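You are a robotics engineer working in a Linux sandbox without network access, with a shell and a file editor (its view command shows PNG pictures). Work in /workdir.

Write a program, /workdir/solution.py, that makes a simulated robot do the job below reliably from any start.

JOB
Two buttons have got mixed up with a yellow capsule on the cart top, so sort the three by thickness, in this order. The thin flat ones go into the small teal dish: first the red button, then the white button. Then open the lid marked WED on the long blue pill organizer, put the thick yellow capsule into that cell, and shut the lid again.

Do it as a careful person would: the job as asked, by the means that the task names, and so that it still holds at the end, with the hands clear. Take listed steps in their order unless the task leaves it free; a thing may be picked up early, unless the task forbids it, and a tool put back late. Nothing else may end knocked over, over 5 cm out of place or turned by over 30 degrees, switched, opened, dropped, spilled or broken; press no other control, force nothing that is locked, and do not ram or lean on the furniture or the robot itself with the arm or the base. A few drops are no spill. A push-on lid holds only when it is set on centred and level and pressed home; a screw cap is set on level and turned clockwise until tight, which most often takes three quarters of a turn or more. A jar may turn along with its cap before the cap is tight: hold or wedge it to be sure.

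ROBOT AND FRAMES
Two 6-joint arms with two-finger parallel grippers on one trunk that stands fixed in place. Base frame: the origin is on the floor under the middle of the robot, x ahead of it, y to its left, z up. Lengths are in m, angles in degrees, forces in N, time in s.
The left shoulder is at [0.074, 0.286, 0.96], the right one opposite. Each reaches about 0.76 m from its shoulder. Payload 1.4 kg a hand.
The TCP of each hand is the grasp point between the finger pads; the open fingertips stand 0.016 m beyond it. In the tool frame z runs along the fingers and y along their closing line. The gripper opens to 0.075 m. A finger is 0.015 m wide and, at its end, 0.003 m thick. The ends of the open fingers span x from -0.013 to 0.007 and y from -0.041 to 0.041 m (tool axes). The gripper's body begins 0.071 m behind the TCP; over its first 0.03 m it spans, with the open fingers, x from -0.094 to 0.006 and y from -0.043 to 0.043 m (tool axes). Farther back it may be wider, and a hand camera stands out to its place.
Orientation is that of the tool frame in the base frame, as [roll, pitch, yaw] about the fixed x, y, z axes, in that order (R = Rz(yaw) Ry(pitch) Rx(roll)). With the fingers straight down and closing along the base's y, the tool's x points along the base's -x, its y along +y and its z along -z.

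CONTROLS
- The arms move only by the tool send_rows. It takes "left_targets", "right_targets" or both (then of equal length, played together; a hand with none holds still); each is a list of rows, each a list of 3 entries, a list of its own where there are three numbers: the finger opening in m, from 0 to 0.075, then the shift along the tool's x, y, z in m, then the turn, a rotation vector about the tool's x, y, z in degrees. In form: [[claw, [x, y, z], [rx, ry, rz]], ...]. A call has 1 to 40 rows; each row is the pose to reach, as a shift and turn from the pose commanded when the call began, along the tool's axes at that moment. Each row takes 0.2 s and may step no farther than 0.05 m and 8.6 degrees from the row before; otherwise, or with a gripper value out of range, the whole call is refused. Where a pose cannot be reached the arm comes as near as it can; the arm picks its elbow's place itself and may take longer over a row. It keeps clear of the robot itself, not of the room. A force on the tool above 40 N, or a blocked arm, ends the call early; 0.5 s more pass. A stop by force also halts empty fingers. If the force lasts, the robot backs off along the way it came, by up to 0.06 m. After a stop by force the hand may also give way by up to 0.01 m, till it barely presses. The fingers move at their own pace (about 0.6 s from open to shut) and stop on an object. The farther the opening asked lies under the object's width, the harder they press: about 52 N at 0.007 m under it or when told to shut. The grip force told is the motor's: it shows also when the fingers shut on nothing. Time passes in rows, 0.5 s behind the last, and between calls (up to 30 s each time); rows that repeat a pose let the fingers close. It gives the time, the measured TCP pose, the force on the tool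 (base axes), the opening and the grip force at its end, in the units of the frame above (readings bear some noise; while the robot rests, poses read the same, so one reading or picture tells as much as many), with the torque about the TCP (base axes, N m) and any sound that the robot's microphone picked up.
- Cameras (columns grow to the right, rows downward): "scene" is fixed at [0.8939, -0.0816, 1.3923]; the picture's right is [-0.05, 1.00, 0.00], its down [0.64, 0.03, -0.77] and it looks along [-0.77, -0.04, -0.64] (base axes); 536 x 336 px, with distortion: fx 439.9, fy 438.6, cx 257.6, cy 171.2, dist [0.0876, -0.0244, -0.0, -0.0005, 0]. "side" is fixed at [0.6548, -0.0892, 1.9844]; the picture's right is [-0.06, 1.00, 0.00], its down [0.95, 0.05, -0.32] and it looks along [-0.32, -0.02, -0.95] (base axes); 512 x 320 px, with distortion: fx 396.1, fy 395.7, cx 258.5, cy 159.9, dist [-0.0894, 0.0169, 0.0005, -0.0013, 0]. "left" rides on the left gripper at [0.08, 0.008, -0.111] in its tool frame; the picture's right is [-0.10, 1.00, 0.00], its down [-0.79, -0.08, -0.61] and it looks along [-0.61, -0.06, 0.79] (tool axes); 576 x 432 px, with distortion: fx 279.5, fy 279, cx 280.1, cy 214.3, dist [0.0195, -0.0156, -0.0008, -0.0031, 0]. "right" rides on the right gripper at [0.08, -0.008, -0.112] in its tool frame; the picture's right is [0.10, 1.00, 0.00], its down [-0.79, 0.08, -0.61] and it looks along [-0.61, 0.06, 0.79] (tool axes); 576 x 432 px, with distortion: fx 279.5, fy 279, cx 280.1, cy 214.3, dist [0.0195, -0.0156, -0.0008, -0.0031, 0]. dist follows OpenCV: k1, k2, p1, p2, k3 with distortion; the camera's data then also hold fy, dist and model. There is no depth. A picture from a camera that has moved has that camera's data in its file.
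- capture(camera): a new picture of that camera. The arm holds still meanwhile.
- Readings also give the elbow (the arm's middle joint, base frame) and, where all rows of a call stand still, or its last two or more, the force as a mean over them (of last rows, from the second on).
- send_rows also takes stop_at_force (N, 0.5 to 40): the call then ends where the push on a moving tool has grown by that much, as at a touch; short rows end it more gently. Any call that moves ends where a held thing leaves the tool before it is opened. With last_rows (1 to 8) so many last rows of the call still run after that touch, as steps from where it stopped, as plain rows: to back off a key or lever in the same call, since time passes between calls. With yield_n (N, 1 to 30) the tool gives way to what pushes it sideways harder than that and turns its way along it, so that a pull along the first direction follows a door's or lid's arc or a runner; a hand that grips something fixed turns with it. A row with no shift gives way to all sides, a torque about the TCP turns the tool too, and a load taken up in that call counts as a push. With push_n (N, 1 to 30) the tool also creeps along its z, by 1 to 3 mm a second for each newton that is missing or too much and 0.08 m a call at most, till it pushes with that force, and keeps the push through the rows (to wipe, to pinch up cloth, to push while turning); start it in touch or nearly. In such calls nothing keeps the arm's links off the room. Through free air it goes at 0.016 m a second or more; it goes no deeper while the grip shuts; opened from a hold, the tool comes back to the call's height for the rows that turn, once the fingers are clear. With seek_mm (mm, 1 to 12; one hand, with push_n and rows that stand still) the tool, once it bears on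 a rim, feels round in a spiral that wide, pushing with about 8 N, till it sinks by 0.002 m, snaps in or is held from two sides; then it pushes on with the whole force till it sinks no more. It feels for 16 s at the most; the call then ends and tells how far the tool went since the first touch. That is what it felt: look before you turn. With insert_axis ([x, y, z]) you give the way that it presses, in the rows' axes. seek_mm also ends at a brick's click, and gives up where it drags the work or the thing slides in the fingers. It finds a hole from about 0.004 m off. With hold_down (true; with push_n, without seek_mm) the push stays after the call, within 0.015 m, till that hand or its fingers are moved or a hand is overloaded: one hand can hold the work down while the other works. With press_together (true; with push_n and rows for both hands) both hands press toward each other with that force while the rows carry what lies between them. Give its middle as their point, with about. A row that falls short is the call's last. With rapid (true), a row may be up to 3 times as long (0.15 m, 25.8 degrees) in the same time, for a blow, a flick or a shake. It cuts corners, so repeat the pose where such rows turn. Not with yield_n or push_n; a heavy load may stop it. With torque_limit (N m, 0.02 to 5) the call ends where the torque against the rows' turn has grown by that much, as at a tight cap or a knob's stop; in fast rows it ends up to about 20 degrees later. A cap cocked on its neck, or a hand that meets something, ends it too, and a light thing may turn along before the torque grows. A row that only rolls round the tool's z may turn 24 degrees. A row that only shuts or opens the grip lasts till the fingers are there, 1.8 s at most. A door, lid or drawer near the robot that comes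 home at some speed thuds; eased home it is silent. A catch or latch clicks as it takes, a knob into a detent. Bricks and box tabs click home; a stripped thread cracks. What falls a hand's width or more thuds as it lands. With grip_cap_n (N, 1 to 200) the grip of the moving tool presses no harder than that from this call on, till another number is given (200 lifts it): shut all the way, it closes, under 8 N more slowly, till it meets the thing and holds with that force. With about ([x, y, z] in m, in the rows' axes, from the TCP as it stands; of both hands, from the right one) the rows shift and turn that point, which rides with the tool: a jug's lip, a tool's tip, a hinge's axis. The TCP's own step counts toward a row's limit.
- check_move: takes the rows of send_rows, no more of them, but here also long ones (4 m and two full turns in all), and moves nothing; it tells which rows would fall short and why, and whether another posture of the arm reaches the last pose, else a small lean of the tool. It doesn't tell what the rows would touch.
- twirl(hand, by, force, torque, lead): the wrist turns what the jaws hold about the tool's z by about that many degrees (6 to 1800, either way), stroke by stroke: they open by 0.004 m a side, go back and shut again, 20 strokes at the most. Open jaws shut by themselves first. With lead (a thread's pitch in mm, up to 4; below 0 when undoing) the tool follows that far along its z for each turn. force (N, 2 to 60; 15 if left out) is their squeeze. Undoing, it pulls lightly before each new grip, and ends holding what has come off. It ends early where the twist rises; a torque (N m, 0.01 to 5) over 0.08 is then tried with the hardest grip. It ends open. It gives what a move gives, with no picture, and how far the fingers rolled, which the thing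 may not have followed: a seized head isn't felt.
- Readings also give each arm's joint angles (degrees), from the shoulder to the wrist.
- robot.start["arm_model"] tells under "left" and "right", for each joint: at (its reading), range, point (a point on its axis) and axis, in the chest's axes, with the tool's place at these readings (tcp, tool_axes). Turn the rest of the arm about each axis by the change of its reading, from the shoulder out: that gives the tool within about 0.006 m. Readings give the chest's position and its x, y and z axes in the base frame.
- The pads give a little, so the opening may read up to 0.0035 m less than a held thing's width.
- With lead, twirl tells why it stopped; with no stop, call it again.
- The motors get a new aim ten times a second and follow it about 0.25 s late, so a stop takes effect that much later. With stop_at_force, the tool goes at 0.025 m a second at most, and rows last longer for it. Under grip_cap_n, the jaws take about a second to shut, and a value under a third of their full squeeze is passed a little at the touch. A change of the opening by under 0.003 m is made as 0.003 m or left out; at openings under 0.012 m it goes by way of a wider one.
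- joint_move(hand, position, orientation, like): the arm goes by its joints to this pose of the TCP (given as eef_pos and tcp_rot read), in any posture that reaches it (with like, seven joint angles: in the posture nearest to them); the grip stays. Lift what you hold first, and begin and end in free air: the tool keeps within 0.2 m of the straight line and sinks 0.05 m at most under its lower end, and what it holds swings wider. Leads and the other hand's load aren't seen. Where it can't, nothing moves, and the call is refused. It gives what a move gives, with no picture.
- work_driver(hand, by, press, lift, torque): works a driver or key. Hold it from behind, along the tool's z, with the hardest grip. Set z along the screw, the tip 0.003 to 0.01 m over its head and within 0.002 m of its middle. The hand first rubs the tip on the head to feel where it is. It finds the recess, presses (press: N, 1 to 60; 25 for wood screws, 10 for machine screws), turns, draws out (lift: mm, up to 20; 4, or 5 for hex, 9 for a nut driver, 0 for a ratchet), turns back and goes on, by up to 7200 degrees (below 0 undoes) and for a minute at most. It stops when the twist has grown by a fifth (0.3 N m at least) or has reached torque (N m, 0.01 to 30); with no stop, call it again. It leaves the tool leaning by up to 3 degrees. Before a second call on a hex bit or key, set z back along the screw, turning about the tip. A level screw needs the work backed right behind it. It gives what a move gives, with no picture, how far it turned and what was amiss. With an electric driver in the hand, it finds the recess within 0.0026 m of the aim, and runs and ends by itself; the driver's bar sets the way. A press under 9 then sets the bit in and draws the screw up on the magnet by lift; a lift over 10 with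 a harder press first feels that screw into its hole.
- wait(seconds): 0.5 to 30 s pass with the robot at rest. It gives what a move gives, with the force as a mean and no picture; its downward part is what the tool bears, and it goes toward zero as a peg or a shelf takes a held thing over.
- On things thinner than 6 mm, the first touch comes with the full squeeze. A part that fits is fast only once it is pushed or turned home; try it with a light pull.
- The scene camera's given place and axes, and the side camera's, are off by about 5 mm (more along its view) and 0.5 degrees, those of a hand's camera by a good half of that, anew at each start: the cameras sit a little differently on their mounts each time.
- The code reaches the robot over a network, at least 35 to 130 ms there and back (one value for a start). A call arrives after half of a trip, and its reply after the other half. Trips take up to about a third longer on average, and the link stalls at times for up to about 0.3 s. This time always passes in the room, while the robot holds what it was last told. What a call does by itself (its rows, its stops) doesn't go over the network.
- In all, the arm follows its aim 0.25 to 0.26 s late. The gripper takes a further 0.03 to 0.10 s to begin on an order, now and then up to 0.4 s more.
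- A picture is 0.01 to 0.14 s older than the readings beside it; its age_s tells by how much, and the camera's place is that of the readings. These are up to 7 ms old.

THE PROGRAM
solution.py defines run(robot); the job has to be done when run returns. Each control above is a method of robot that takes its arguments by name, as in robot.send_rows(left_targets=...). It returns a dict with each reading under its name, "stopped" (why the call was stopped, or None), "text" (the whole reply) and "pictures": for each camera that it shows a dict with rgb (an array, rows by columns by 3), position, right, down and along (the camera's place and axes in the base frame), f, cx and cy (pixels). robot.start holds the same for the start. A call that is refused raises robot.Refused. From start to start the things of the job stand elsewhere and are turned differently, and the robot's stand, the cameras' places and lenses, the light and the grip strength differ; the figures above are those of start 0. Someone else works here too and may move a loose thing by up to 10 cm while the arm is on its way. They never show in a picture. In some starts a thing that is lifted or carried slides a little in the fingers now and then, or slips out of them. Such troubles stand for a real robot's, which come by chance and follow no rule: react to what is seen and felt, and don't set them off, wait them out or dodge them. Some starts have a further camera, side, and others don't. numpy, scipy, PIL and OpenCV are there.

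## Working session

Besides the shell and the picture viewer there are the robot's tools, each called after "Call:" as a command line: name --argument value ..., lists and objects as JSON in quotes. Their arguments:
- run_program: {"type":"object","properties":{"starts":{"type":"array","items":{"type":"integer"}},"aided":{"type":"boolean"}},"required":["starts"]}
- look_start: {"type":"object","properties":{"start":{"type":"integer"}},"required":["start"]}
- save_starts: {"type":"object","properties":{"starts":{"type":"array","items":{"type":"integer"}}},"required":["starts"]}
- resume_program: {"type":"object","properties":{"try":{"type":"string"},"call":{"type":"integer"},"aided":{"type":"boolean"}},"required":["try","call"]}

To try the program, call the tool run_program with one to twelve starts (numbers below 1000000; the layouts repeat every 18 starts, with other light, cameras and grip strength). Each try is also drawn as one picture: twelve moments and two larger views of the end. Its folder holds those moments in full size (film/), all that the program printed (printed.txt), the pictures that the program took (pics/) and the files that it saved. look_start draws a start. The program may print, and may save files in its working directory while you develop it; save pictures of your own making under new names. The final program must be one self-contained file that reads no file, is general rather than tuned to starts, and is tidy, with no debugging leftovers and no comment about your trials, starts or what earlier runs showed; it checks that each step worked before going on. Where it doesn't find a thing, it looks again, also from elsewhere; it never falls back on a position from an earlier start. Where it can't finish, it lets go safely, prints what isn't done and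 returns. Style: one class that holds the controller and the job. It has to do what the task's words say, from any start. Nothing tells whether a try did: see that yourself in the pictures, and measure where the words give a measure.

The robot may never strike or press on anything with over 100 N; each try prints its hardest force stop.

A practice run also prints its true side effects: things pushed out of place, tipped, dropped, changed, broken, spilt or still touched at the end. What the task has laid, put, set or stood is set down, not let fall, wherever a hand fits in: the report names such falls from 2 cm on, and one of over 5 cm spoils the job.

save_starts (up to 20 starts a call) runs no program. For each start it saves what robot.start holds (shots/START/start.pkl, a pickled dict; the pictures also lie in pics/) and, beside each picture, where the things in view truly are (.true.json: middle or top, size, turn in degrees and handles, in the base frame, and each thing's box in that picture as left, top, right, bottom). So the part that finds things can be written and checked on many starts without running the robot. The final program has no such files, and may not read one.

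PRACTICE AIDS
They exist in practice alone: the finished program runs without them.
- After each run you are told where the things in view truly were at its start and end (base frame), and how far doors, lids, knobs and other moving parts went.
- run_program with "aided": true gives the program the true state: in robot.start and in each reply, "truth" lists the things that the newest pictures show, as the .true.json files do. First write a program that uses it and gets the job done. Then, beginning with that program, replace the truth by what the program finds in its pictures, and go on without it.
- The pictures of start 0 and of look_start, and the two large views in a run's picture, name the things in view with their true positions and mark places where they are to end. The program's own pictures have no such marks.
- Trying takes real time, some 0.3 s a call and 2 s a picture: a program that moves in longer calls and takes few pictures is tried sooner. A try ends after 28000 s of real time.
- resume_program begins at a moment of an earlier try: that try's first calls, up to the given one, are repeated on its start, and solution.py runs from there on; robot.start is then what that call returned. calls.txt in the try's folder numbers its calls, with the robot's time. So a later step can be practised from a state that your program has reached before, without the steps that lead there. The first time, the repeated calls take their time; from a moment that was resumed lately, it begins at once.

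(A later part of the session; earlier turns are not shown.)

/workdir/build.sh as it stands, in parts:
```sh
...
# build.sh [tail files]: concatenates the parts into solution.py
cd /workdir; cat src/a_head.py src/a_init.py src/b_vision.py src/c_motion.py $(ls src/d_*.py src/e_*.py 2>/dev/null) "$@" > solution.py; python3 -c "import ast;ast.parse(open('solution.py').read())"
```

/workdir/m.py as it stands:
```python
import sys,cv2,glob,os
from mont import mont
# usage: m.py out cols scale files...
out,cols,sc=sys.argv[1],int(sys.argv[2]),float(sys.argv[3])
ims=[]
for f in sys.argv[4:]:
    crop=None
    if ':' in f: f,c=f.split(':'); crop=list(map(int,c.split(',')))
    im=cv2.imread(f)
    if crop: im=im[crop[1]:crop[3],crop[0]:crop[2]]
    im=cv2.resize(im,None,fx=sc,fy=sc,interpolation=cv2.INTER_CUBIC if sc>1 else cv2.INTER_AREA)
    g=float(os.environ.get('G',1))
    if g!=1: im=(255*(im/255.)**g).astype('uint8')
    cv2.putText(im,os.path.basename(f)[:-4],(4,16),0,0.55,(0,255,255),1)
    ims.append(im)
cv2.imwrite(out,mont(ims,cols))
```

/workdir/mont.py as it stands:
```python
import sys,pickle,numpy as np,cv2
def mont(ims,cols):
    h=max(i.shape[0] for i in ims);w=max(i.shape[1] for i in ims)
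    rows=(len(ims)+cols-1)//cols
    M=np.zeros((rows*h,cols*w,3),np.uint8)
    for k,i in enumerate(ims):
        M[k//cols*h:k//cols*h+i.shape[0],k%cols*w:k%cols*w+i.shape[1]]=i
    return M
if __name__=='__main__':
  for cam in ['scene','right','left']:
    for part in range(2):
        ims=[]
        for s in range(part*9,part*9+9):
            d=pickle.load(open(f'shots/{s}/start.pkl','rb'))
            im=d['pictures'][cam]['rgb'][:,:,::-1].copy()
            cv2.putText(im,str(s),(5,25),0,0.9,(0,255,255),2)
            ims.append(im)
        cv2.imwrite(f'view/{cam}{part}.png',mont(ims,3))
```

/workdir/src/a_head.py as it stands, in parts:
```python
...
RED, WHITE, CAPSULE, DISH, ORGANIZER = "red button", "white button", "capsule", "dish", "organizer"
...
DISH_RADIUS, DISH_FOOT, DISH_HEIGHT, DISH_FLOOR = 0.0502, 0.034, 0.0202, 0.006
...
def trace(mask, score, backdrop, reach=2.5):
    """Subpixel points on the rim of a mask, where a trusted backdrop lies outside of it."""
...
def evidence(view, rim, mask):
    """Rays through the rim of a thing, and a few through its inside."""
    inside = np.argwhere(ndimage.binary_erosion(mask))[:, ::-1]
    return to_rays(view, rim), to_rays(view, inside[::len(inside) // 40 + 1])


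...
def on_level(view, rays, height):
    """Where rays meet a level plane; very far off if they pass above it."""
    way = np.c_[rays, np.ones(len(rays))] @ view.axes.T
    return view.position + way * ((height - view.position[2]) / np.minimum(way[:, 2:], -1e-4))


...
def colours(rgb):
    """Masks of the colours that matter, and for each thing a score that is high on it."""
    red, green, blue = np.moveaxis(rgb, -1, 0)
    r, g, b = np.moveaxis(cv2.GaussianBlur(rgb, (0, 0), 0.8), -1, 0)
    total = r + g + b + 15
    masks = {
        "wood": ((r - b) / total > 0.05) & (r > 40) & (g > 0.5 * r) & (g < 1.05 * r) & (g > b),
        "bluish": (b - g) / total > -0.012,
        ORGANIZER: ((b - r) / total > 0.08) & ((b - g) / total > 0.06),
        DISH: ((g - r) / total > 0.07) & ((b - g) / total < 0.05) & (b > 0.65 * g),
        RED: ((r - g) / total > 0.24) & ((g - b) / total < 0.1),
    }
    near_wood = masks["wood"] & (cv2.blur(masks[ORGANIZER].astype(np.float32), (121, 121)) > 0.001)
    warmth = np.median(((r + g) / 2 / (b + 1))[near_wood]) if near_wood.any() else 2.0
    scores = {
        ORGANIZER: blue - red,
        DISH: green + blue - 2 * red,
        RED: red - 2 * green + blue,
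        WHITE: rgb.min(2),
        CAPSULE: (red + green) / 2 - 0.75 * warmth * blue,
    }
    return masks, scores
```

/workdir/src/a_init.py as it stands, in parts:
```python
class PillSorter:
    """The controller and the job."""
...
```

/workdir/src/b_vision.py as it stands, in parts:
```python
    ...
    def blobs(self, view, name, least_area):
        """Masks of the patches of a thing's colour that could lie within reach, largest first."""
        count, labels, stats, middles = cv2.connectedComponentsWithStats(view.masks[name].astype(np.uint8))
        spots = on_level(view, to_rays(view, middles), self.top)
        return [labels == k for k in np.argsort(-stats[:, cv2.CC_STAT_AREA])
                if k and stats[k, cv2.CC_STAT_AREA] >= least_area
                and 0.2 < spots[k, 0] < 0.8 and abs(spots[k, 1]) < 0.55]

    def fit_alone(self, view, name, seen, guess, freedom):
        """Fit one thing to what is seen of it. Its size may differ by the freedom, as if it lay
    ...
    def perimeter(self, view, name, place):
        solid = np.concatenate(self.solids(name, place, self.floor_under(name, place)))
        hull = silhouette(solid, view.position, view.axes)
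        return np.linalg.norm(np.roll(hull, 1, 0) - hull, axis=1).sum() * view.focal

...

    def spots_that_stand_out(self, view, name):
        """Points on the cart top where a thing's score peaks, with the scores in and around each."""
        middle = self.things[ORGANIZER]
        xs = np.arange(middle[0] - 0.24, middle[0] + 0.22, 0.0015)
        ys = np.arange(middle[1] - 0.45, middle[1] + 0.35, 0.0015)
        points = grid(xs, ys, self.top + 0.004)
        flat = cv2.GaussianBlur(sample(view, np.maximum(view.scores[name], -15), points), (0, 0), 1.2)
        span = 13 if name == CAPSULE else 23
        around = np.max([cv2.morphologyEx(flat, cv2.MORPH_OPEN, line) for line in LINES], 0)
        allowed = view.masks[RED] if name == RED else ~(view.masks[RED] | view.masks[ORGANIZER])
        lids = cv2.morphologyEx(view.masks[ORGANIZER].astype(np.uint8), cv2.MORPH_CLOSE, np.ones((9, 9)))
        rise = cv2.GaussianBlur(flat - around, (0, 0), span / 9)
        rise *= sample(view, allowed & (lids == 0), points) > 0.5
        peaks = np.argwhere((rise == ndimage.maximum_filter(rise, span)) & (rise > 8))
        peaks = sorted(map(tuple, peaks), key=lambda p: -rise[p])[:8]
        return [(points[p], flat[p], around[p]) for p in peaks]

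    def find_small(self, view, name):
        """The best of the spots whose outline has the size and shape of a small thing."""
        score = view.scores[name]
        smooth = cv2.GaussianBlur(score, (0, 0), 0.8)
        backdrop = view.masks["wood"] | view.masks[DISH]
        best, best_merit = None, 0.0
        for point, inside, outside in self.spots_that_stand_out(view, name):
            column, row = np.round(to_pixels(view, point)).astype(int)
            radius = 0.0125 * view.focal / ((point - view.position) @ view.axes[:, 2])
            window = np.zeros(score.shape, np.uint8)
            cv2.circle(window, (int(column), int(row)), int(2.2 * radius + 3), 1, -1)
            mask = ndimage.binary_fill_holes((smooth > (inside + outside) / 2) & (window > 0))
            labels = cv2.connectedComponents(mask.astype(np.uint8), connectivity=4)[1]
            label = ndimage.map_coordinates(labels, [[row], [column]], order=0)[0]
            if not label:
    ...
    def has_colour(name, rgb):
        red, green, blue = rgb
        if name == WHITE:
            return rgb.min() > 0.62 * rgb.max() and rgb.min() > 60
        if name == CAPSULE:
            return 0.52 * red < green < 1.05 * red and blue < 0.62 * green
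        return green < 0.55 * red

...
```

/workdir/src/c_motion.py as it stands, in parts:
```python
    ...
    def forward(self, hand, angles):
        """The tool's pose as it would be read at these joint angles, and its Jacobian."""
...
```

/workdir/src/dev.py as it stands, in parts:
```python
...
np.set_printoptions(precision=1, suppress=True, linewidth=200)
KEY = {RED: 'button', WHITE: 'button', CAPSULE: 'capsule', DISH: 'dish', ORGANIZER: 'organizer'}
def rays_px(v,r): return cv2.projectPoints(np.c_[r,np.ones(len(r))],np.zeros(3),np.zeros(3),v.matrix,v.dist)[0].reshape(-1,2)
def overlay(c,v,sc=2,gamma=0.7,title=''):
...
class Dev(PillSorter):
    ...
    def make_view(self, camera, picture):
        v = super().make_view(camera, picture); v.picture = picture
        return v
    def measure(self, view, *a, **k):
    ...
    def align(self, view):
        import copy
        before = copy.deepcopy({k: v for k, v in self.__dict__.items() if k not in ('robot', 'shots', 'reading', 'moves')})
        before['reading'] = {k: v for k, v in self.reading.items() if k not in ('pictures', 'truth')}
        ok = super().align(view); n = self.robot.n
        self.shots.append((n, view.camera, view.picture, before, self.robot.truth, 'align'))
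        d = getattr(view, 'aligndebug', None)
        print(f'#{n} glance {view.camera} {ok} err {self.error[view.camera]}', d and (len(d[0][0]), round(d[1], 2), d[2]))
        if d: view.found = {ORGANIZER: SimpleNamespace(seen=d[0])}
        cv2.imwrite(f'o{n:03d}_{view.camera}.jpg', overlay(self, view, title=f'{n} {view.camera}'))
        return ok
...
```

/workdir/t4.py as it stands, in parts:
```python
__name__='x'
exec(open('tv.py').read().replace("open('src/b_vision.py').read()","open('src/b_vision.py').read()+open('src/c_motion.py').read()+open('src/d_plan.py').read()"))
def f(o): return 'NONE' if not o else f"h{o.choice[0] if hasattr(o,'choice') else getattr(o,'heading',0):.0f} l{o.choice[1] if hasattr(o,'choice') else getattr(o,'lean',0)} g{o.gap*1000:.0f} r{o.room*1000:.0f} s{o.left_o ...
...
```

```bash
cd /workdir && cat t2.py; python3 t2.py runs/011_start1 | cut -c1-190 | head -34; R=runs/011_start1; python3 m.py view/a.png 3 0.45 $R/o016_right.jpg $R/o021_right.jpg $R/o024_right.jpg $R/o035_right.jpg $R/o045_right.jpg $R/o047_right.jpg
```

```text
import pickle,sys,numpy as np
np.set_printoptions(precision=2,suppress=True,linewidth=200)
S,shots,M=pickle.load(open(sys.argv[1]+'/shots.pkl','rb'))
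last={}
for n,h,qa,q,qr,W,J,r in M:
    print(n,h[0],'dq',q-last.get(h,q),'lead',qa-q,'tau',J.T@W,r); last[h]=q
1 l dq [0. 0. 0. 0. 0. 0.] lead [-0.59 -0.1  -0.1  -0.4  -0.56 -0.46] tau [ 0.1   0.07  0.32  0.26 -0.09  0.07] [0 1 0 0 0 0]
2 r dq [0. 0. 0. 0. 0. 0.] lead [ 0.2   0.86 -0.68  0.18  0.59  0.25] tau [ 0.32 -0.76 -0.46 -0.16 -0.12  0.  ] [1 1 0 1 1 1]
4 r dq [ 0.    0.75 -1.38  0.76  0.02 -0.03] lead [ 0.2   0.41  0.07 -0.26  0.57  0.28] tau [ 0.24 -0.47 -0.28 -0.1  -0.11  0.01] [1 1 0 1 1 1]
5 r dq [-10.72 -11.77  34.2  -22.79  -3.43 -11.9 ] lead [-0.22 -0.49 -0.14  0.06 -0.39 -0.21] tau [ 0.03 -0.61 -1.74 -1.77  0.03  0.27] [0 0 1 0 0 0]
7 r dq [  2.08  -5.29  -3.97  20.25 -10.09   4.53] lead [ 0.14 -0.54 -1.    0.84 -0.31  0.25] tau [ 0.03  0.17 -0.43 -0.73  0.06  0.03] [1 0 0 1 0 1]
9 r dq [-0.03  0.14 -1.21  1.21 -0.14 -0.02] lead [ 0.17 -0.67  0.2  -0.37 -0.17  0.27] tau [-0.13  0.41  0.57  0.47  0.1  -0.06] [1 0 0 1 0 1]
10 r dq [ -0.63   1.42  16.87 -18.98   1.63  -0.47] lead [-0.11  0.54  0.54 -0.55  0.38 -0.4 ] tau [-0.   -0.2   0.37  0.58 -0.07 -0.04] [1 1 1 0 1 1]
12 r dq [-0.47  1.17  2.47 -3.77  0.03 -0.38] lead [-0.19  0.6   0.48 -0.6   0.11 -0.6 ] tau [ 0.37 -0.85 -0.6  -0.15 -0.22  0.11] [0 1 1 0 1 0]
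14 r dq [-0.03  0.52  1.16 -1.64 -0.39 -0.42] lead [-0.16  0.84  0.06 -0.33 -0.32 -0.42] tau [ 0.11 -0.46  0.06  0.36 -0.02 -0.03] [0 1 1 0 0 0]
15 r dq [ 0.03  0.86  0.3  -1.3  -0.01  0.02] lead [-0.15  1.02  0.85 -1.08 -0.33 -0.25] tau [ 0.1  -1.93 -1.57 -0.55  0.01  0.12] [0 1 1 0 0 0]
17 r dq [-0.03 -0.19  0.4  -0.23  0.13 -0.13] lead [-0.12  1.21  0.46 -0.85 -0.46 -0.12] tau [ 0.3  -2.5  -1.84 -0.5  -0.15  0.13] [0 1 1 0 0 0]
18 r dq [-0.05 -1.3  -5.25  7.26 -0.25 -0.08] lead [-0.07 -0.93 -0.5   0.22 -0.32 -0.12] tau [-0.07  0.96  0.41 -0.15  0.09  0.02] [0 0 0 1 0 0]
19 r dq [ -7.59 -12.99  22.07 -10.24  -0.86  -7.33] lead [-0.12 -0.92  0.62 -0.6  -0.22 -0.45] tau [-0.05 -0.89 -2.05 -1.46  0.05  0.16] [0 0 1 0 0 0]
20 r dq [-14.67  33.65 -58.22  25.12  -1.67 -14.93] lead [-0.13 -1.4   0.25 -0.36 -0.39 -0.19] tau [ 0.05 -0.71 -1.83 -2.52  0.    0.22] [0 1 0 1 0 0]
23 r dq [ 0.64  2.28 -5.82  3.01  1.74  0.54] lead [ 0.27  0.34 -2.31  0.99  0.67  0.2 ] tau [ 0.11  0.17 -0.19 -0.52 -0.07  0.02] [0 1 0 1 1 0]
25 r dq [ 0.1  -4.1   9.56 -7.8  -0.96  0.55] lead [-0.01  2.15 -4.36  2.16 -0.34  0.3 ] tau [ 0.04  2.01  2.45  2.33  0.02 -0.19] [0 0 1 0 0 1]
26 r dq [-0.18  4.94 -7.47  4.68 -0.01  0.34] lead [-0.11 -1.82  3.8  -2.36 -0.27  0.06] tau [-0.02 -0.92 -0.97 -0.93  0.08  0.04] [0 1 0 1 0 1]
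27 r dq [-0.05  0.69 -1.46  0.57  0.06 -0.06] lead [-0.15  0.11 -0.13 -0.29 -0.28 -0.11] tau [-0.13  0.11  0.09  0.08  0.07  0.03] [0 0 1 0 0 0]
28 r dq [-0.04 -1.35  2.55 -1.99 -0.12  0.02] lead [-0.15 -0.51  1.05 -0.67 -0.15 -0.3 ] tau [ 0.07 -0.05  0.23  0.45  0.   -0.02] [0 0 1 0 0 0]
29 r dq [-0.01  2.74 -4.84  2.55 -0.16 -0.58] lead [-0.14  1.76  2.62 -5.2   0.13  0.09] tau [ 0.05 -3.04 -0.8   1.33 -0.1  -0.07] [0 1 0 0 0 0]
30 r dq [-0.05 -0.5   1.4  -1.3  -0.25  0.13] lead [-0.09  2.8   1.24 -4.27  0.38  0.34] tau [ 0.13 -3.71 -1.6   0.41 -0.21  0.  ] [0 1 0 0 0 1]
31 r dq [ 0.02  0.17 -0.54 -1.16  0.17  0.13] lead [-0.11  4.37 -1.09 -1.92  1.04  0.21] tau [-0.08 -4.03 -1.71  0.5  -0.1  -0.1 ] [0 1 0 0 1 1]
32 r dq [-0.02  1.09 -2.23  1.14  0.28 -0.02] lead [-0.09  3.44  0.83 -2.89  0.77  0.22] tau [ 0.03 -3.22 -1.34  0.46 -0.11 -0.07] [0 1 0 0 1 1]
33 r dq [-0.1  -6.01  5.5   5.53  0.09 -0.06] lead [-0.05 -2.53  3.1  -1.56  0.58  0.11] tau [-0.08  0.17 -0.08 -0.3  -0.04  0.03] [0 0 1 1 1 1]
34 r dq [  2.31 -17.63  15.99  -8.41   3.55   1.07] lead [ 0.08 -1.14  0.65 -0.74  0.24  0.33] tau [-0.63  2.05  2.42  1.94  0.12 -0.17] [1 0 1 0 1 1]
36 r dq [  7.93 -38.75  61.92 -15.68  -3.23   9.37] lead [ 0.16 -0.55  0.46 -0.05 -0.15  0.49] tau [-0.07 -0.3  -1.33 -1.01  0.07  0.05] [1 0 1 0 0 1]
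38 r dq [ 0.14  0.04 -0.01  0.02  0.06  0.54] lead [ 0.02 -0.59  0.46 -0.07 -0.22 -0.05] tau [-0.41 -0.11 -0.65 -0.51  0.22 -0.01] [1 0 1 0 0 1]
39 r dq [ -0.66  10.42   8.28 -15.98  -0.2   -1.47] lead [-0.22  0.35  0.71 -0.74 -0.2  -0.53] tau [ 0.02 -0.52 -0.21  0.17 -0.01  0.01] [1 1 1 0 0 0]
41 r dq [  0.32 -10.28 -12.    16.11  -0.49   1.42] lead [ 0.26 -0.43 -0.92  0.68 -0.22  0.59] tau [ 0.02  0.39  0.23 -0.11  0.07 -0.03] [1 0 0 1 0 1]
43 r dq [-0.02 -0.04  0.01 -0.03 -0.11 -0.13] lead [ 0.29 -0.39 -0.93  0.71 -0.11  0.72] tau [ 0.1   0.62  0.5  -0.    0.01 -0.03] [1 0 0 1 0 1]
44 r dq [ -0.24   6.4   12.37 -16.79   0.19  -1.73] lead [-0.16  0.61  0.42 -0.43  0.2  -0.29] tau [ 0.25 -0.58 -0.39  0.05 -0.17  0.06] [1 1 1 0 0 0]
46 r dq [-0.61  3.06  2.1  -4.84  0.39  0.02] lead [-0.25  0.59  0.3  -0.33  0.27 -0.11] tau [ 0.07 -0.43 -0.28  0.03 -0.09  0.02] [0 1 1 0 1 0]
48 r dq [  1.25  -8.55 -12.66  23.22  -0.18   1.78] lead [-0.03 -0.42 -0.77  0.51 -0.39  0.32] tau [-0.06  0.5   0.38 -0.02  0.06 -0.02] [1 0 0 1 1 1]
50 r dq [ 0.01  0.02 -0.08  0.05  0.    0.01] lead [-0.03 -0.44 -0.69  0.45 -0.39  0.32] tau [ 0.08  0.4   0.36 -0.    0.02 -0.03] [1 0 0 1 1 1]
```

View /workdir/view/a.png

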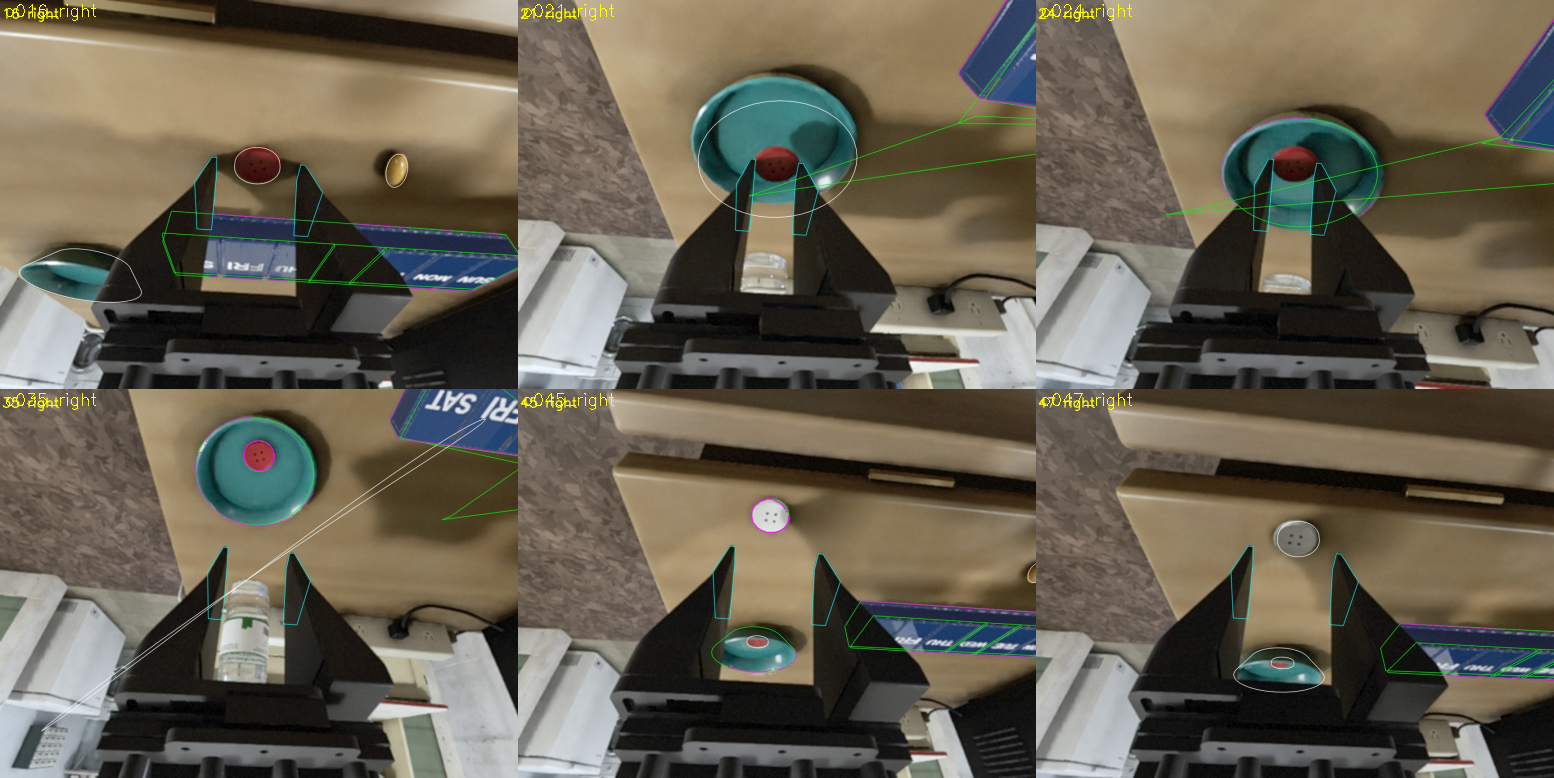

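```bash
cd /workdir && cat > rp.py <<'E'
# rp.py run:n ... replays looks offline with the current vision code -> view/a.png ; run:all prints all
import sys,glob,copy
src=''.join(open(f).read() for f in ['src/a_head.py','src/a_init.py','src/b_vision.py','src/c_motion.py']+sorted(glob.glob('src/[de]_*.py'))+['src/dev.py'])
exec(src)
from mont import mont
_c={}
def load(run):
    d=glob.glob(f'runs/{int(run):03d}_*')[0]
    if d not in _c: _c[d]=pickle.load(open(d+'/shots.pkl','rb'))
    return _c[d]
def restore(run,n):
    S,shots,M=load(run)
    n,cam,pic,before,truth,args=[s for s in shots if s[0]==int(n)][-1]
    c=PillSorter(SimpleNamespace(start=S)); c.__dict__.update(copy.deepcopy(before))
    return c,c.make_view(cam,pic),truth,args
def report(c,v,truth):
    line=f'{v.camera} err {c.error[v.camera]}'
    tr=lambda k:[t for t in truth if t['name'].endswith(k)]
    off=(c.things[ORGANIZER][:2]-tr('organizer')[0]['centre'][:2])*1000 if tr('organizer') else 0
    for name in v.found:
        T=tr(KEY[name]); line+=' '+name[:3]
        if T:
            t=min(T,key=lambda t:np.hypot(*(c.things[name][:2]-t['centre'][:2])))
            line+=f"{(c.things[name][:2]-t['centre'][:2])*1000-off*(name!=ORGANIZER)}"
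    return line
if __name__=='__main__':
    ims=[]
    for a in sys.argv[1:]:
        run,n=a.split(':')
        for k in ([s[0] for s in load(run)[1]] if n=='all' else n.split(',')):
            c,v,truth,args=restore(run,k)
            if args=='align': ok=c.align(v); v.found={}; print(run,k,'align',ok,v.error,getattr(v,'aligndebug',[0,0])[1])
            else: c.measure(v,*args); print(run,k,report(c,v,truth))
            if n!='all':
                for x in getattr(v,'debug',[]): print('    ',x[0],x[1]*[1000,1000,1],np.round(x[2:],2).tolist())
                ims.append(cv2.resize(overlay(c,v,title=f'{run}:{k}'),None,fx=.65,fy=.65,interpolation=cv2.INTER_AREA))
    if ims: cv2.imwrite('view/a.png',mont(ims,2))
E
python3 rp.py 11:21,47,40,16; python3 - <<'E'
__name__='x'
exec(open('/workdir/rp.py').read())
c,v,t,a=restore(11,21)
b=c.blobs(v,DISH,150); rim=trace(b[0], v.scores[DISH], v.masks["wood"] & v.clear)[::2]
seen=evidence(v,rim,b[0]); guess = np.r_[on_level(v, seen[1], c.top + DISH_HEIGHT).mean(0)[:2], 0]
fit=c.fit_alone(v,DISH,seen,guess,0.02); print(len(rim),fit.size,np.round(fit.error,1),c.perimeter(v,DISH,fit.place))
im=(255*(v.rgb/255)**.7).astype(np.uint8)[:,:,::-1].copy()
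m=np.zeros_like(im); m[v.masks['wood']]=(0,90,140); m[v.masks[DISH]]=(200,200,0); m[~v.clear]//=2
for p in rim: cv2.circle(m,tuple(map(int,p)),1,(255,0,255),-1)
c,v,t,a=restore(11,47)
print(c.spots_that_stand_out(v,WHITE), v.rgb[160:172,285:295].mean((0,1)), v.rgb[160:172,330:340].mean((0,1)),v.rgb[200:212,285:295].mean((0,1)))
cv2.imwrite('view/a.png',np.hstack([im,m]))
E
```

```text
11 21 right err [ 3.4 10.   9.1  4.2 -4.2 -1.1] org[-2.1  7.1]
     white button [586.1 -58.7 193.9] [0.99, 0.16, 0.5, 181.39]
     white button [ 526.2 -249.   123.6] [0.96, 0.18, 0.17, 24.91]
     white button [ 692.8 -206.8  112.3] [0.99, 0.33, 0.91, 16.25]
     white button [ 521.3 -164.4   20.3] [1.02, 0.13, 0.34, 54.13]
     white button [ 622.1 -255.7   68.2] [0.94, 0.2, 0.29, 22.49]
     white button [ 488.5 -216.3  148.2] [1.0, 0.14, 0.26, 21.4]
11 47 right err [ 4.9  8.1 -1.2  0.9 -2.7 -0.8] org[ 5.8 14.8]
     white button [ 599.5  -83.6 -159.2] [0.99, 0.27, 0.65, 125.86]
     white button [ 553.4 -129.   118.6] [1.04, 0.4, 0.29, 57.17]
     white button [ 542.1 -113.3  -10.5] [1.11, 0.33, 0.28, 47.29]
     white button [ 316.  -181.2   96.6] [0.98, 0.17, 0.15, 31.7]
     white button [ 600.2  -59.9 -206.7] [1.0, 0.21, 0.48, 27.38]
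     white button [ 333.  -189.8   87.1] [1.21, 0.12, 0.12, 28.65]
11 40 right err [ 5.4 10.6 -0.6  0.9 -2.3 -0.3] org[5.8 7.1]
     red button [ 547.9 -103.3   89.9] [0.89, 0.3, 0.42, 106.22]
     white button [ 365.8 -109.1   50.9] [1.01, 0.29, 0.97, 78.27]
     white button [ 550.6 -126.   177.1] [1.01, 0.39, 0.38, 72.48]
     white button [ 543.1 -107.4   19.9] [1.06, 0.33, 0.23, 50.91]
     white button [ 316.1 -180.3   36.2] [1.0, 0.21, 0.19, 31.1]
     white button [ 555.2 -277.   180.2] [1.1, 0.28, 0.38, 36.67]
     white button [ 392.1 -254.7  -60.8] [0.62, 0.18, 0.23, 20.95]
11 16 right err [ 1.2 12.2 -5.5  1.2 -3.1 -1.1] org[5.6 4.1]
     red button [399.   39.3 179.5] [0.98, 0.39, 1.0, 62.05]
90 0.8633906701300764 [0.1 0.2 0.3 0.5 0.5 0.6 0.7 0.5 0.4 0.4 0.3 0.3 0.4 0.7 0.6 0.6 0.6 0.5 0.4 0.4 0.1 0.3 0.1 0.  0.  0.3 0.  0.1 0.4 0.6 0.2 0.1 0.2 0.  0.8 0.  0.7 0.9 1.  0.7 0.7 0.6 0.6 0.7 0.7 0.9 1.  0.9 0.6
 0.4 0.6 0.8 0.8 0.6 0.3 0.3 0.3 0.3 0.2 0.2 0.5 0.7 0.8 0.8 0.8 1.4 1.7 1.8 2.  1.9 2.1 2.4 2.5 2.6 2.5 2.7 3.  2.9 0.8 0.  0.3 0.3 0.4 0.8 0.8 0.  0.1 0.1 0.1 0.1] 606.0099645450636
[(array([ 0.6, -0.1,  0.8]), np.float32(174.4855), np.float32(49.004166)), (array([0.5, 0.1, 0.8]), np.float32(152.21452), np.float32(86.42589)), (array([ 0.6, -0.1,  0.8]), np.float32(101.520256), np.float32(42.150757)), (array([ 0.6, -0.1,  0.8]), np.float32(81.07363), np.float32(34.313488)), (array([ 0.3, -0.2,  0.8]), np.float32(104.10466), np.float32(72.682884)), (array([ 0.4, -0.1,  0.8]), np.float32(107.77209), np.float32(59.227737)), (array([ 0.6, -0. ,  0.8]), np.float32(84.97029), np.float32(62.725864)), (array([ 0.3, -0.2,  0.8]), np.float32(102.14794), np.float32(73.786156))] [79.5 78.7 69.2] [48.6 37.6 19.4] [129.3 105.4  69.4]
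```

View /workdir/view/a.png

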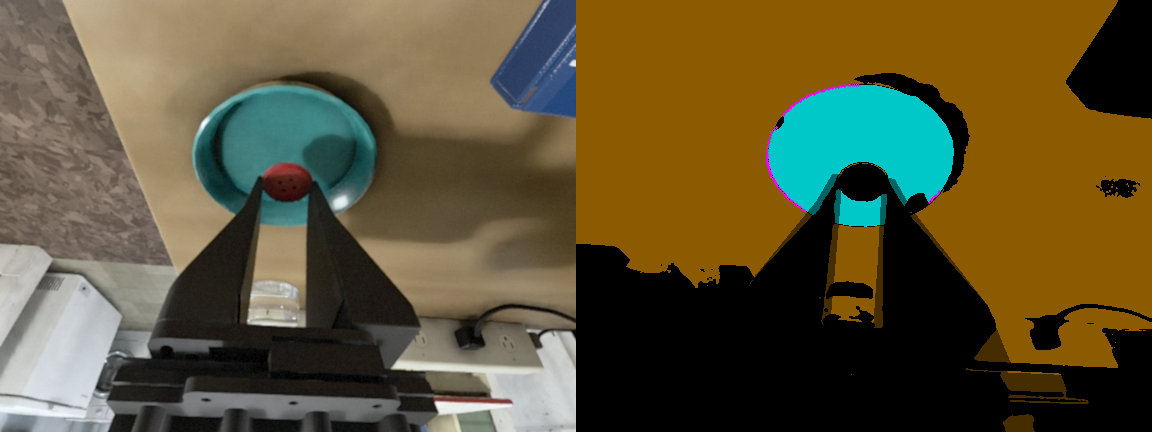

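```bash
cd /workdir && (python3 tv.py > view/tv_old.txt; true) && python3 - <<'E'
s=open('src/a_head.py').read()
s=s.replace('(r > 40) & (g > 0.5 * r)','(r > 20) & (g > 0.5 * r)')
s=s.replace("WHITE: rgb.min(2),","WHITE: rgb.min(2) - 0.8 / warmth * rgb.max(2),")
open('src/a_head.py','w').write(s)
s=open('src/b_vision.py').read()
s=s.replace("    def spots_that_stand_out(self, view, name):\n","    def spots_that_stand_out(self, view, name, score):\n")
s=s.replace("np.maximum(view.scores[name], -15), points)","np.maximum(score, -15), points)")
s=s.replace('''        smooth = cv2.GaussianBlur(score, (0, 0), 0.8)
        backdrop =''','''        smooth = 180 * cv2.GaussianBlur(score, (0, 0), 0.8) / (cv2.GaussianBlur(view.rgb.max(2), (0, 0), 0.8) + 35)
        backdrop =''')
s=s.replace("self.spots_that_stand_out(view, name):","self.spots_that_stand_out(view, name, smooth):")
s=s.replace("rgb.min() > 60","rgb.min() > 40")
open('src/b_vision.py','w').write(s)
E
python3 tv.py > view/tv_new.txt; for f in old new; do grep -o -- "--" view/tv_$f.txt | wc -l; done; cat > cmp.py <<'E'
import sys,re
A=open('view/tv_old.txt').read().split('\n');B=open('view/tv_new.txt').read().split('\n')
N=['org','dish','red','white','cap']
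for a,b in zip(A,B):
    if not a: continue
    for pa,pb in zip(a.split('|')[1:],b.split('|')[1:]):
        ta=re.sub(r'/\s*-?\d+','',pa).split();tb=re.sub(r'/\s*-?\d+','',pb).split()
        for n,x,y in zip(N,ta[1:6],tb[1:6]):
            if (x=='--')!=(y=='--') or (y!='--' and n!='org' and float(y)>8): print(f'{a.split()[0]}{ta[0]}:{n} {x}>{y};',end=' ')
E
python3 cmp.py; echo; python3 rp.py 11:all; python3 - <<'E'
__name__='x'
exec(open('/workdir/rp.py').read())
for n in (16,21,24,35):
    c,v,t,a=restore(11,n); pic=[s for s in load(11)[1] if s[0]==n][0][2]
    print(n,pic.get('age_s'),(v.pivot-c.reading['right_eef_pos'])*1000, list(pic))
E
```

```text
114
121
0l:cap 3.3>--; 1r:red -->1.6; 3r:dish -->1.4; 4r:red -->2.1; 4l:dish -->1.1; 5l:cap 1.3>--; 7s:cap 5.1>--; 7r:cap -->4.0; 8s:cap -->3.3; 8l:cap 2.7>--; 9l:cap 0.7>--; 10s:cap -->5.0; 10r:red -->1.3; 10l:cap 0.8>--; 13s:cap 0.3>--; 14r:cap 0.8>--; 15s:cap 310.0>308.5; 16l:cap 1.4>--; 17s:cap 196.1>--; 100l:cap 0.7>--; 102l:dish -->1.9; 103r:dish -->1.7; 106s:red -->1.5; 107r:dish -->2.2; 108l:cap 0.7>--; 109r:cap 1.4>--; 110s:cap -->5.1; 110r:cap 1.3>--; 110l:cap -->2.0; 111s:cap -->365.3; 111r:dish -->1.6; 112r:cap 2.1>--; 112l:cap -->1.1; 114r:cap 2.9>--; 114l:cap 2.3>--; 115l:cap 1.7>--; 116l:cap 1.8>--; 117r:cap 4.5>--; 117l:cap -->2.1; 120s:red -->1.8; 121r:cap 2.0>--; 121l:dish -->4.1; 122s:cap 1.7>--; 122r:cap 1.2>--; 123l:cap 1.7>--; 124r:cap 1.3>--; 125r:dish -->3.2; 126l:cap 1.8>--; 128s:cap -->3.4; 130l:dish -->2.2; 130l:cap 2.4>--; 132r:cap 1.1>--; 133l:cap 1.8>--; 134s:cap 1.5>--; 134l:red -->1.0; 135s:cap 2.1>--; 135l:cap 0.7>--; 136l:cap 0.5>--; 137s:red -->0.5; 139l:dish -->1.5; 
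11 0 scene err [ 0.   0.  -0.6  0.1 -0.  -0. ] org[6.2 6. ] dis[ 1.3 -2.7]
11 3 right err [-0.2 15.  -3.   1.7 -2.5 -1.2] org[6.1 4.1] dis[ 1.5 -0.6] red[ 0.3 -0.6]
11 6 right err [ 0.  13.3 -3.3  1.3 -2.7 -1.1] org[6.2 5. ] dis[ 1.1 -0.7]
11 8 right err [ 2.2 12.5 -3.8  0.9 -2.4 -1.3] org[5.2 4.5] dis[ 1.4 -0.1] red[ 1.2 -0.5] whi[ 1.8 -3.4] cap[0.2 0.3]
11 11 right err [ 0.9 12.7 -4.6  1.3 -2.8 -1. ] org[6.1 4.4] dis[0.2 0.6] red[ 0.6 -0.6] cap[-0.2 -0.1]
11 13 right err [ 1.1 12.4 -5.9  1.3 -3.2 -1. ] org[5.8 3.9] dis[0.6 1.6] red[ 0.7 -0. ]
11 16 right err [ 1.1 11.7 -4.7  1.2 -2.8 -1.1] org[6.1 4.6] red[ 0.3 -0.9]
11 21 right err [ 5.7 11.6 11.9  3.6 -4.8 -1.2] org[0.7 9.1] dis[-2.7 -5.6]
11 22 scene err [-2.1  1.8 -3.4  0.1  0.1 -0. ] org[3.3 6.8] dis[ 1.5 -1.9]
11 24 right err [-1.4  6.9 -1.1  2.5 -3.6 -0.5] org[ 7.3 13.7] dis[ 2.5 -7.9]
11 35 right err [ 3.8  9.5  1.9  1.9 -2.4 -0.5] org[ 6.4 11.1] dis[ 3. -4.] red[ 2.6 -3.4]
11 37 right err [ 6.5 10.5 -0.3  0.7 -2.7 -0.7] org[4.7 6.9] dis[ 2.9 -0.5] red[ 4.9 -0.6] whi[ 4.6 -2.7] cap[ 0.9 -1.4]
11 40 right err [ 5.9 10.6 -2.9  1.1 -2.7 -0.2] org[5.3 7. ] whi[ 4.1 -2.6]
11 42 right err [ 6.7 10.5 -1.   0.8 -2.7 -0.6] org[4.7 6.7] dis[ 2.5 -0.3] red[ 4.2 -0.4] whi[ 4.9 -2.6] cap[ 1.1 -0.7]
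11 45 right err [ 5.6 10.4 -1.1  0.9 -2.7 -0.5] org[ 5.4 10.4] dis[ 1.4 -5.7] whi[ 4.5 -6.8]
11 47 right err [ 5.3  9.  -1.5  0.9 -2.8 -0.6] org[ 6.  15.8] whi[  3.6 -13.3]
11 49 right err [ 6.9 10.  -1.2  0.8 -2.7 -0.6] org[4.8 6.5] dis[ 2.  -0.7] red[ 4.3 -0.8] whi[ 4.7 -2.8] cap[ 0.9 -1.5]
11 52 right err [ 5.3 10.1 -1.2  0.8 -2.8 -0.5] org[5.5 8.3] dis[ 1.4 -3.8] whi[ 4.4 -5.1]
11 54 right err [ 5.2  9.5 -0.9  0.9 -2.7 -0.5] org[5.8 8.7] whi[ 4.  -5.1]
11 56 right err [ 6.8  9.9 -0.8  0.6 -2.7 -0.7] org[4.8 6.6] dis[ 2.3 -0.9] red[ 4.4 -0.8] whi[ 4.7 -2.7] cap[ 0.8 -1.5]
11 59 right err [ 5.4 10.4 -1.3  0.8 -2.8 -0.4] org[5.1 6.7] dis[ 1.6 -1.8] whi[ 4.6 -3.1] cap[ 0.5 -1. ]
11 61 right err [ 5.8 10.3 -1.8  0.9 -2.8 -0.4] org[5.5 6.5] whi[ 4.3 -2.2]
11 63 right err [ 7.  10.  -1.2  0.8 -2.7 -0.7] org[4.8 6.5] dis[ 1.9 -0.7] red[ 4.3 -0.5] whi[ 4.7 -2.7] cap[ 0.8 -1.5]
11 66 right err [ 5.9 10.6 -0.5  0.9 -2.6 -0.4] org[5.7 6.2] dis[ 0.8 -1. ] whi[ 4.8 -2.5]
11 68 right err [ 5.5  8.4 -1.5  0.9 -2.9 -0.6] org[ 6.1 12.9] whi[  3.5 -10.6]
11 70 right err [ 6.7  9.4 -1.2  0.7 -2.7 -0.7] org[4.9 6.2] dis[ 1.9 -0.8] red[ 4.1 -0.7] whi[ 4.8 -2.8] cap[ 0.8 -1.4]
11 73 right err [ 5.6 10.2 -1.   0.9 -2.7 -0.4] org[5.3 6.4] dis[ 1.2 -1.7] whi[ 4.6 -2.9]
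11 75 right err [ 5.5 10.  -0.5  0.9 -2.6 -0.3] org[5.7 6.1] whi[ 4.5 -2.2]
16 0.03 [-0.3  0.   0.3] ['position', 'right', 'down', 'along', 'f', 'cx', 'cy', 'fy', 'dist', 'model', 'age_s', 'rgb']
21 0.037 [-0.3  0.2  0.4] ['position', 'right', 'down', 'along', 'f', 'cx', 'cy', 'fy', 'dist', 'model', 'age_s', 'rgb']
24 0.017 [-0.2 -0.1  0.6] ['position', 'right', 'down', 'along', 'f', 'cx', 'cy', 'fy', 'dist', 'model', 'age_s', 'rgb']
35 0.04 [-0.1  0.2  0.4] ['position', 'right', 'down', 'along', 'f', 'cx', 'cy', 'fy', 'dist', 'model', 'age_s', 'rgb']
```

```bash
cd /workdir && ls runs/011_start1/film runs/011_start1/pics | tr '\n' ' '; python3 m.py view/a.png 3 1 $(ls runs/011_start1/film/0[345]*) $(ls runs/011_start1/pics/*scene.png | tail -1)
```

```text
runs/011_start1/film: 00_0s.png 01_15s.png 02_29s.png 03_42s.png 04_53s.png 05_66s.png 06_82s.png 07_93s.png 08_107s.png 09_121s.png 10_138s.png 11_152s.png  runs/011_start1/pics: 000_left.json 000_left.png 000_right.json 000_right.png 000_scene.json 000_scene.png 000_side.json 000_side.png 004_right.json 004_right.png 008_right.json 008_right.png 010_right.json 010_right.png 014_right.json 014_right.png 017_right.json 017_right.png 020_right.json 020_right.png 027_right.json 027_right.png 028_scene.json 028_scene.png 030_right.json 030_right.png 044_right.json 044_right.png 047_right.json 047_right.png 051_right.json 051_right.png 054_right.json 054_right.png 058_right.json 058_right.png 060_right.json 060_right.png 063_right.json 063_right.png 067_right.json 067_right.png 069_right.json 069_right.png 072_right.json 072_right.png 076_right.json 076_right.png 078_right.json 078_right.png 081_right.json 081_right.png 084_right.json 084_right.png 087_right.json 087_right.png 089_right.json 089_right.png 093_right.json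 093_right.png 095_right.json 095_right.png 
```

View /workdir/view/a.png

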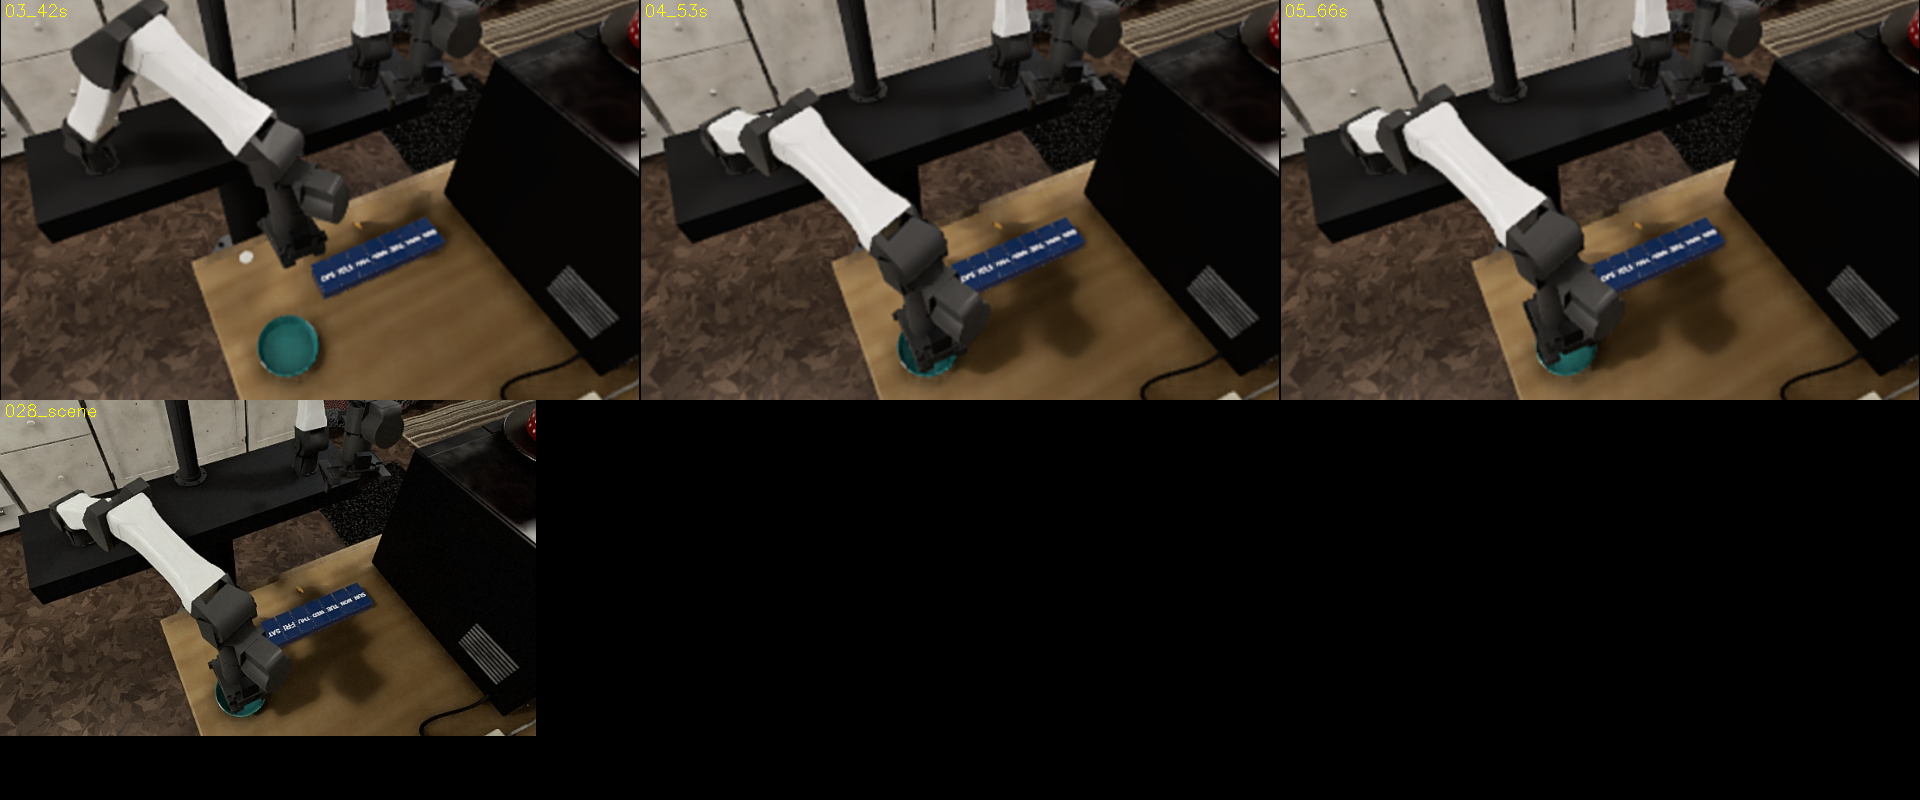

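```bash
cd /workdir && python3 - <<'E'
__name__='x'
exec(open('/workdir/rp.py').read())
S,shots,M=load(11)
np.set_printoptions(precision=2)
c=PillSorter(SimpleNamespace(start=S))
for n,h,qa,q,qr,W,J,r in M:
    if n in (2,5,7,10,19,20,23,25,26,27,28,29,33,34,36,39):
        raw=qr[c.arms[h].joints]; p,R,_=c.forward(h,raw); p2,R2,_=c.forward(h,q)
        print(n,'raw',raw,'q-raw',q-raw,'fk diff mm',(p-p2)*1000,'W',W)
E
```

```text
2 raw [ 52.9  64.8  16.2  83.  109.4  50.2] q-raw [-0.02  0.52 -1.04  0.53 -0.08 -0.06] fk diff mm [-0.   -0.04  0.08] W [-0.1   0.7   1.5   0.02  0.06  0.04]
5 raw [ 42.2  54.2  48.2  61.4 105.9  38.2] q-raw [-0.04  0.1  -0.23  0.11  0.01  0.01] fk diff mm [-0.51  0.08 -0.17] W [ 5.6   5.    0.1  -0.06  0.01 -0.09]
7 raw [44.2 49.  44.1 81.7 95.8 42.7] q-raw [ 0.04  0.02 -0.09  0.06  0.02  0.04] fk diff mm [ 0.16 -0.27 -0.26] W [ 1.9   1.9  -0.7   0.01 -0.09  0.05]
10 raw [43.6 50.4 59.9 63.9 97.3 42.3] q-raw [-0.02  0.17 -0.23  0.09  0.01 -0.06] fk diff mm [-0.41 -0.08  0.36] W [-1.5  -1.4   1.1  -0.01  0.09 -0.03]
19 raw [35.4 38.6 81.  54.  95.9 33.9] q-raw [ 0.05  0.05 -0.18  0.07  0.05  0.02] fk diff mm [-0.37 -0.5  -0.38] W [ 5.    3.6   0.7  -0.07  0.   -0.02]
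20 raw [20.8 72.  23.2 78.9 94.3 19. ] q-raw [-0.03  0.3  -0.6   0.29 -0.02 -0.01] fk diff mm [-0.29  0.09  0.02] W [ 9.8   4.   -1.1  -0.06  0.06 -0.07]
23 raw [21.4 73.4 19.1 81.  96.  19.6] q-raw [ 0.01  1.18 -2.31  1.2   0.02 -0.07] fk diff mm [-0.16 -0.06  0.31] W [ 2.1   1.   -0.8   0.01  0.07  0.02]
25 raw [21.5 70.3 26.7 74.2 95.1 20.1] q-raw [ 0.01  0.18 -0.35  0.2  -0.04 -0.02] fk diff mm [ 0.01 -0.21  0.01] W [-9.1  -3.6  -1.7   0.   -0.06  0.04]
26 raw [21.3 74.4 20.9 78.  95.1 20.4] q-raw [ 0.03  1.02 -2.02  1.08 -0.04  0.02] fk diff mm [-0.06 -0.49  0.14] W [ 4.    1.5   0.9  -0.1   0.07  0.01]
27 raw [21.3 75.1 19.5 78.6 95.1 20.3] q-raw [-0.02  1.01 -2.08  1.05  0.02  0.06] fk diff mm [-0.51  0.03 -0.15] W [-0.1  -0.2  -0.1  -0.05  0.02 -0.05]
28 raw [21.2 74.3 20.8 77.2 95.  20.3] q-raw [ 0.04  0.45 -0.83  0.46 -0.    0.08] fk diff mm [ 0.2  -0.38  0.37] W [-1.7  -0.5   0.6  -0.03  0.   -0.01]
29 raw [21.2 75.7 18.7 78.4 94.8 19.8] q-raw [ 0.03  1.8  -3.56  1.81  0.04 -0.01] fk diff mm [-0.29 -0.26  0.38] W [-4.7  -1.7   7.6   0.06  0.05 -0.01]
33 raw [21.1 71.7 20.4 83.8 95.1 20. ] q-raw [-0.02  0.55 -1.13  0.61  0.02 -0.02] fk diff mm [-0.2   0.17 -0.14] W [ 1.2   0.3  -0.6   0.06  0.04 -0.01]
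34 raw [23.4 54.4 35.5 75.8 98.6 21. ] q-raw [-0.01  0.21 -0.24  0.21  0.07  0.05] fk diff mm [0.09 0.3  0.72] W [-6.8  -4.2  -3.9   0.07 -0.03  0.02]
36 raw [31.3 15.8 97.2 60.3 95.4 30.4] q-raw [ 0.03  0.06 -0.02  0.03  0.05  0.02] fk diff mm [ 0.05 -0.02  0.23] W [ 3.7   2.    0.6  -0.04 -0.01  0.03]
39 raw [ 30.8  26.3 105.4  44.4  95.3  29.5] q-raw [ 0.01  0.02  0.05 -0.03  0.01 -0.02] fk diff mm [0.21 0.11 0.29] W [-0.4  -0.1   1.9  -0.03  0.02 -0.02]
```

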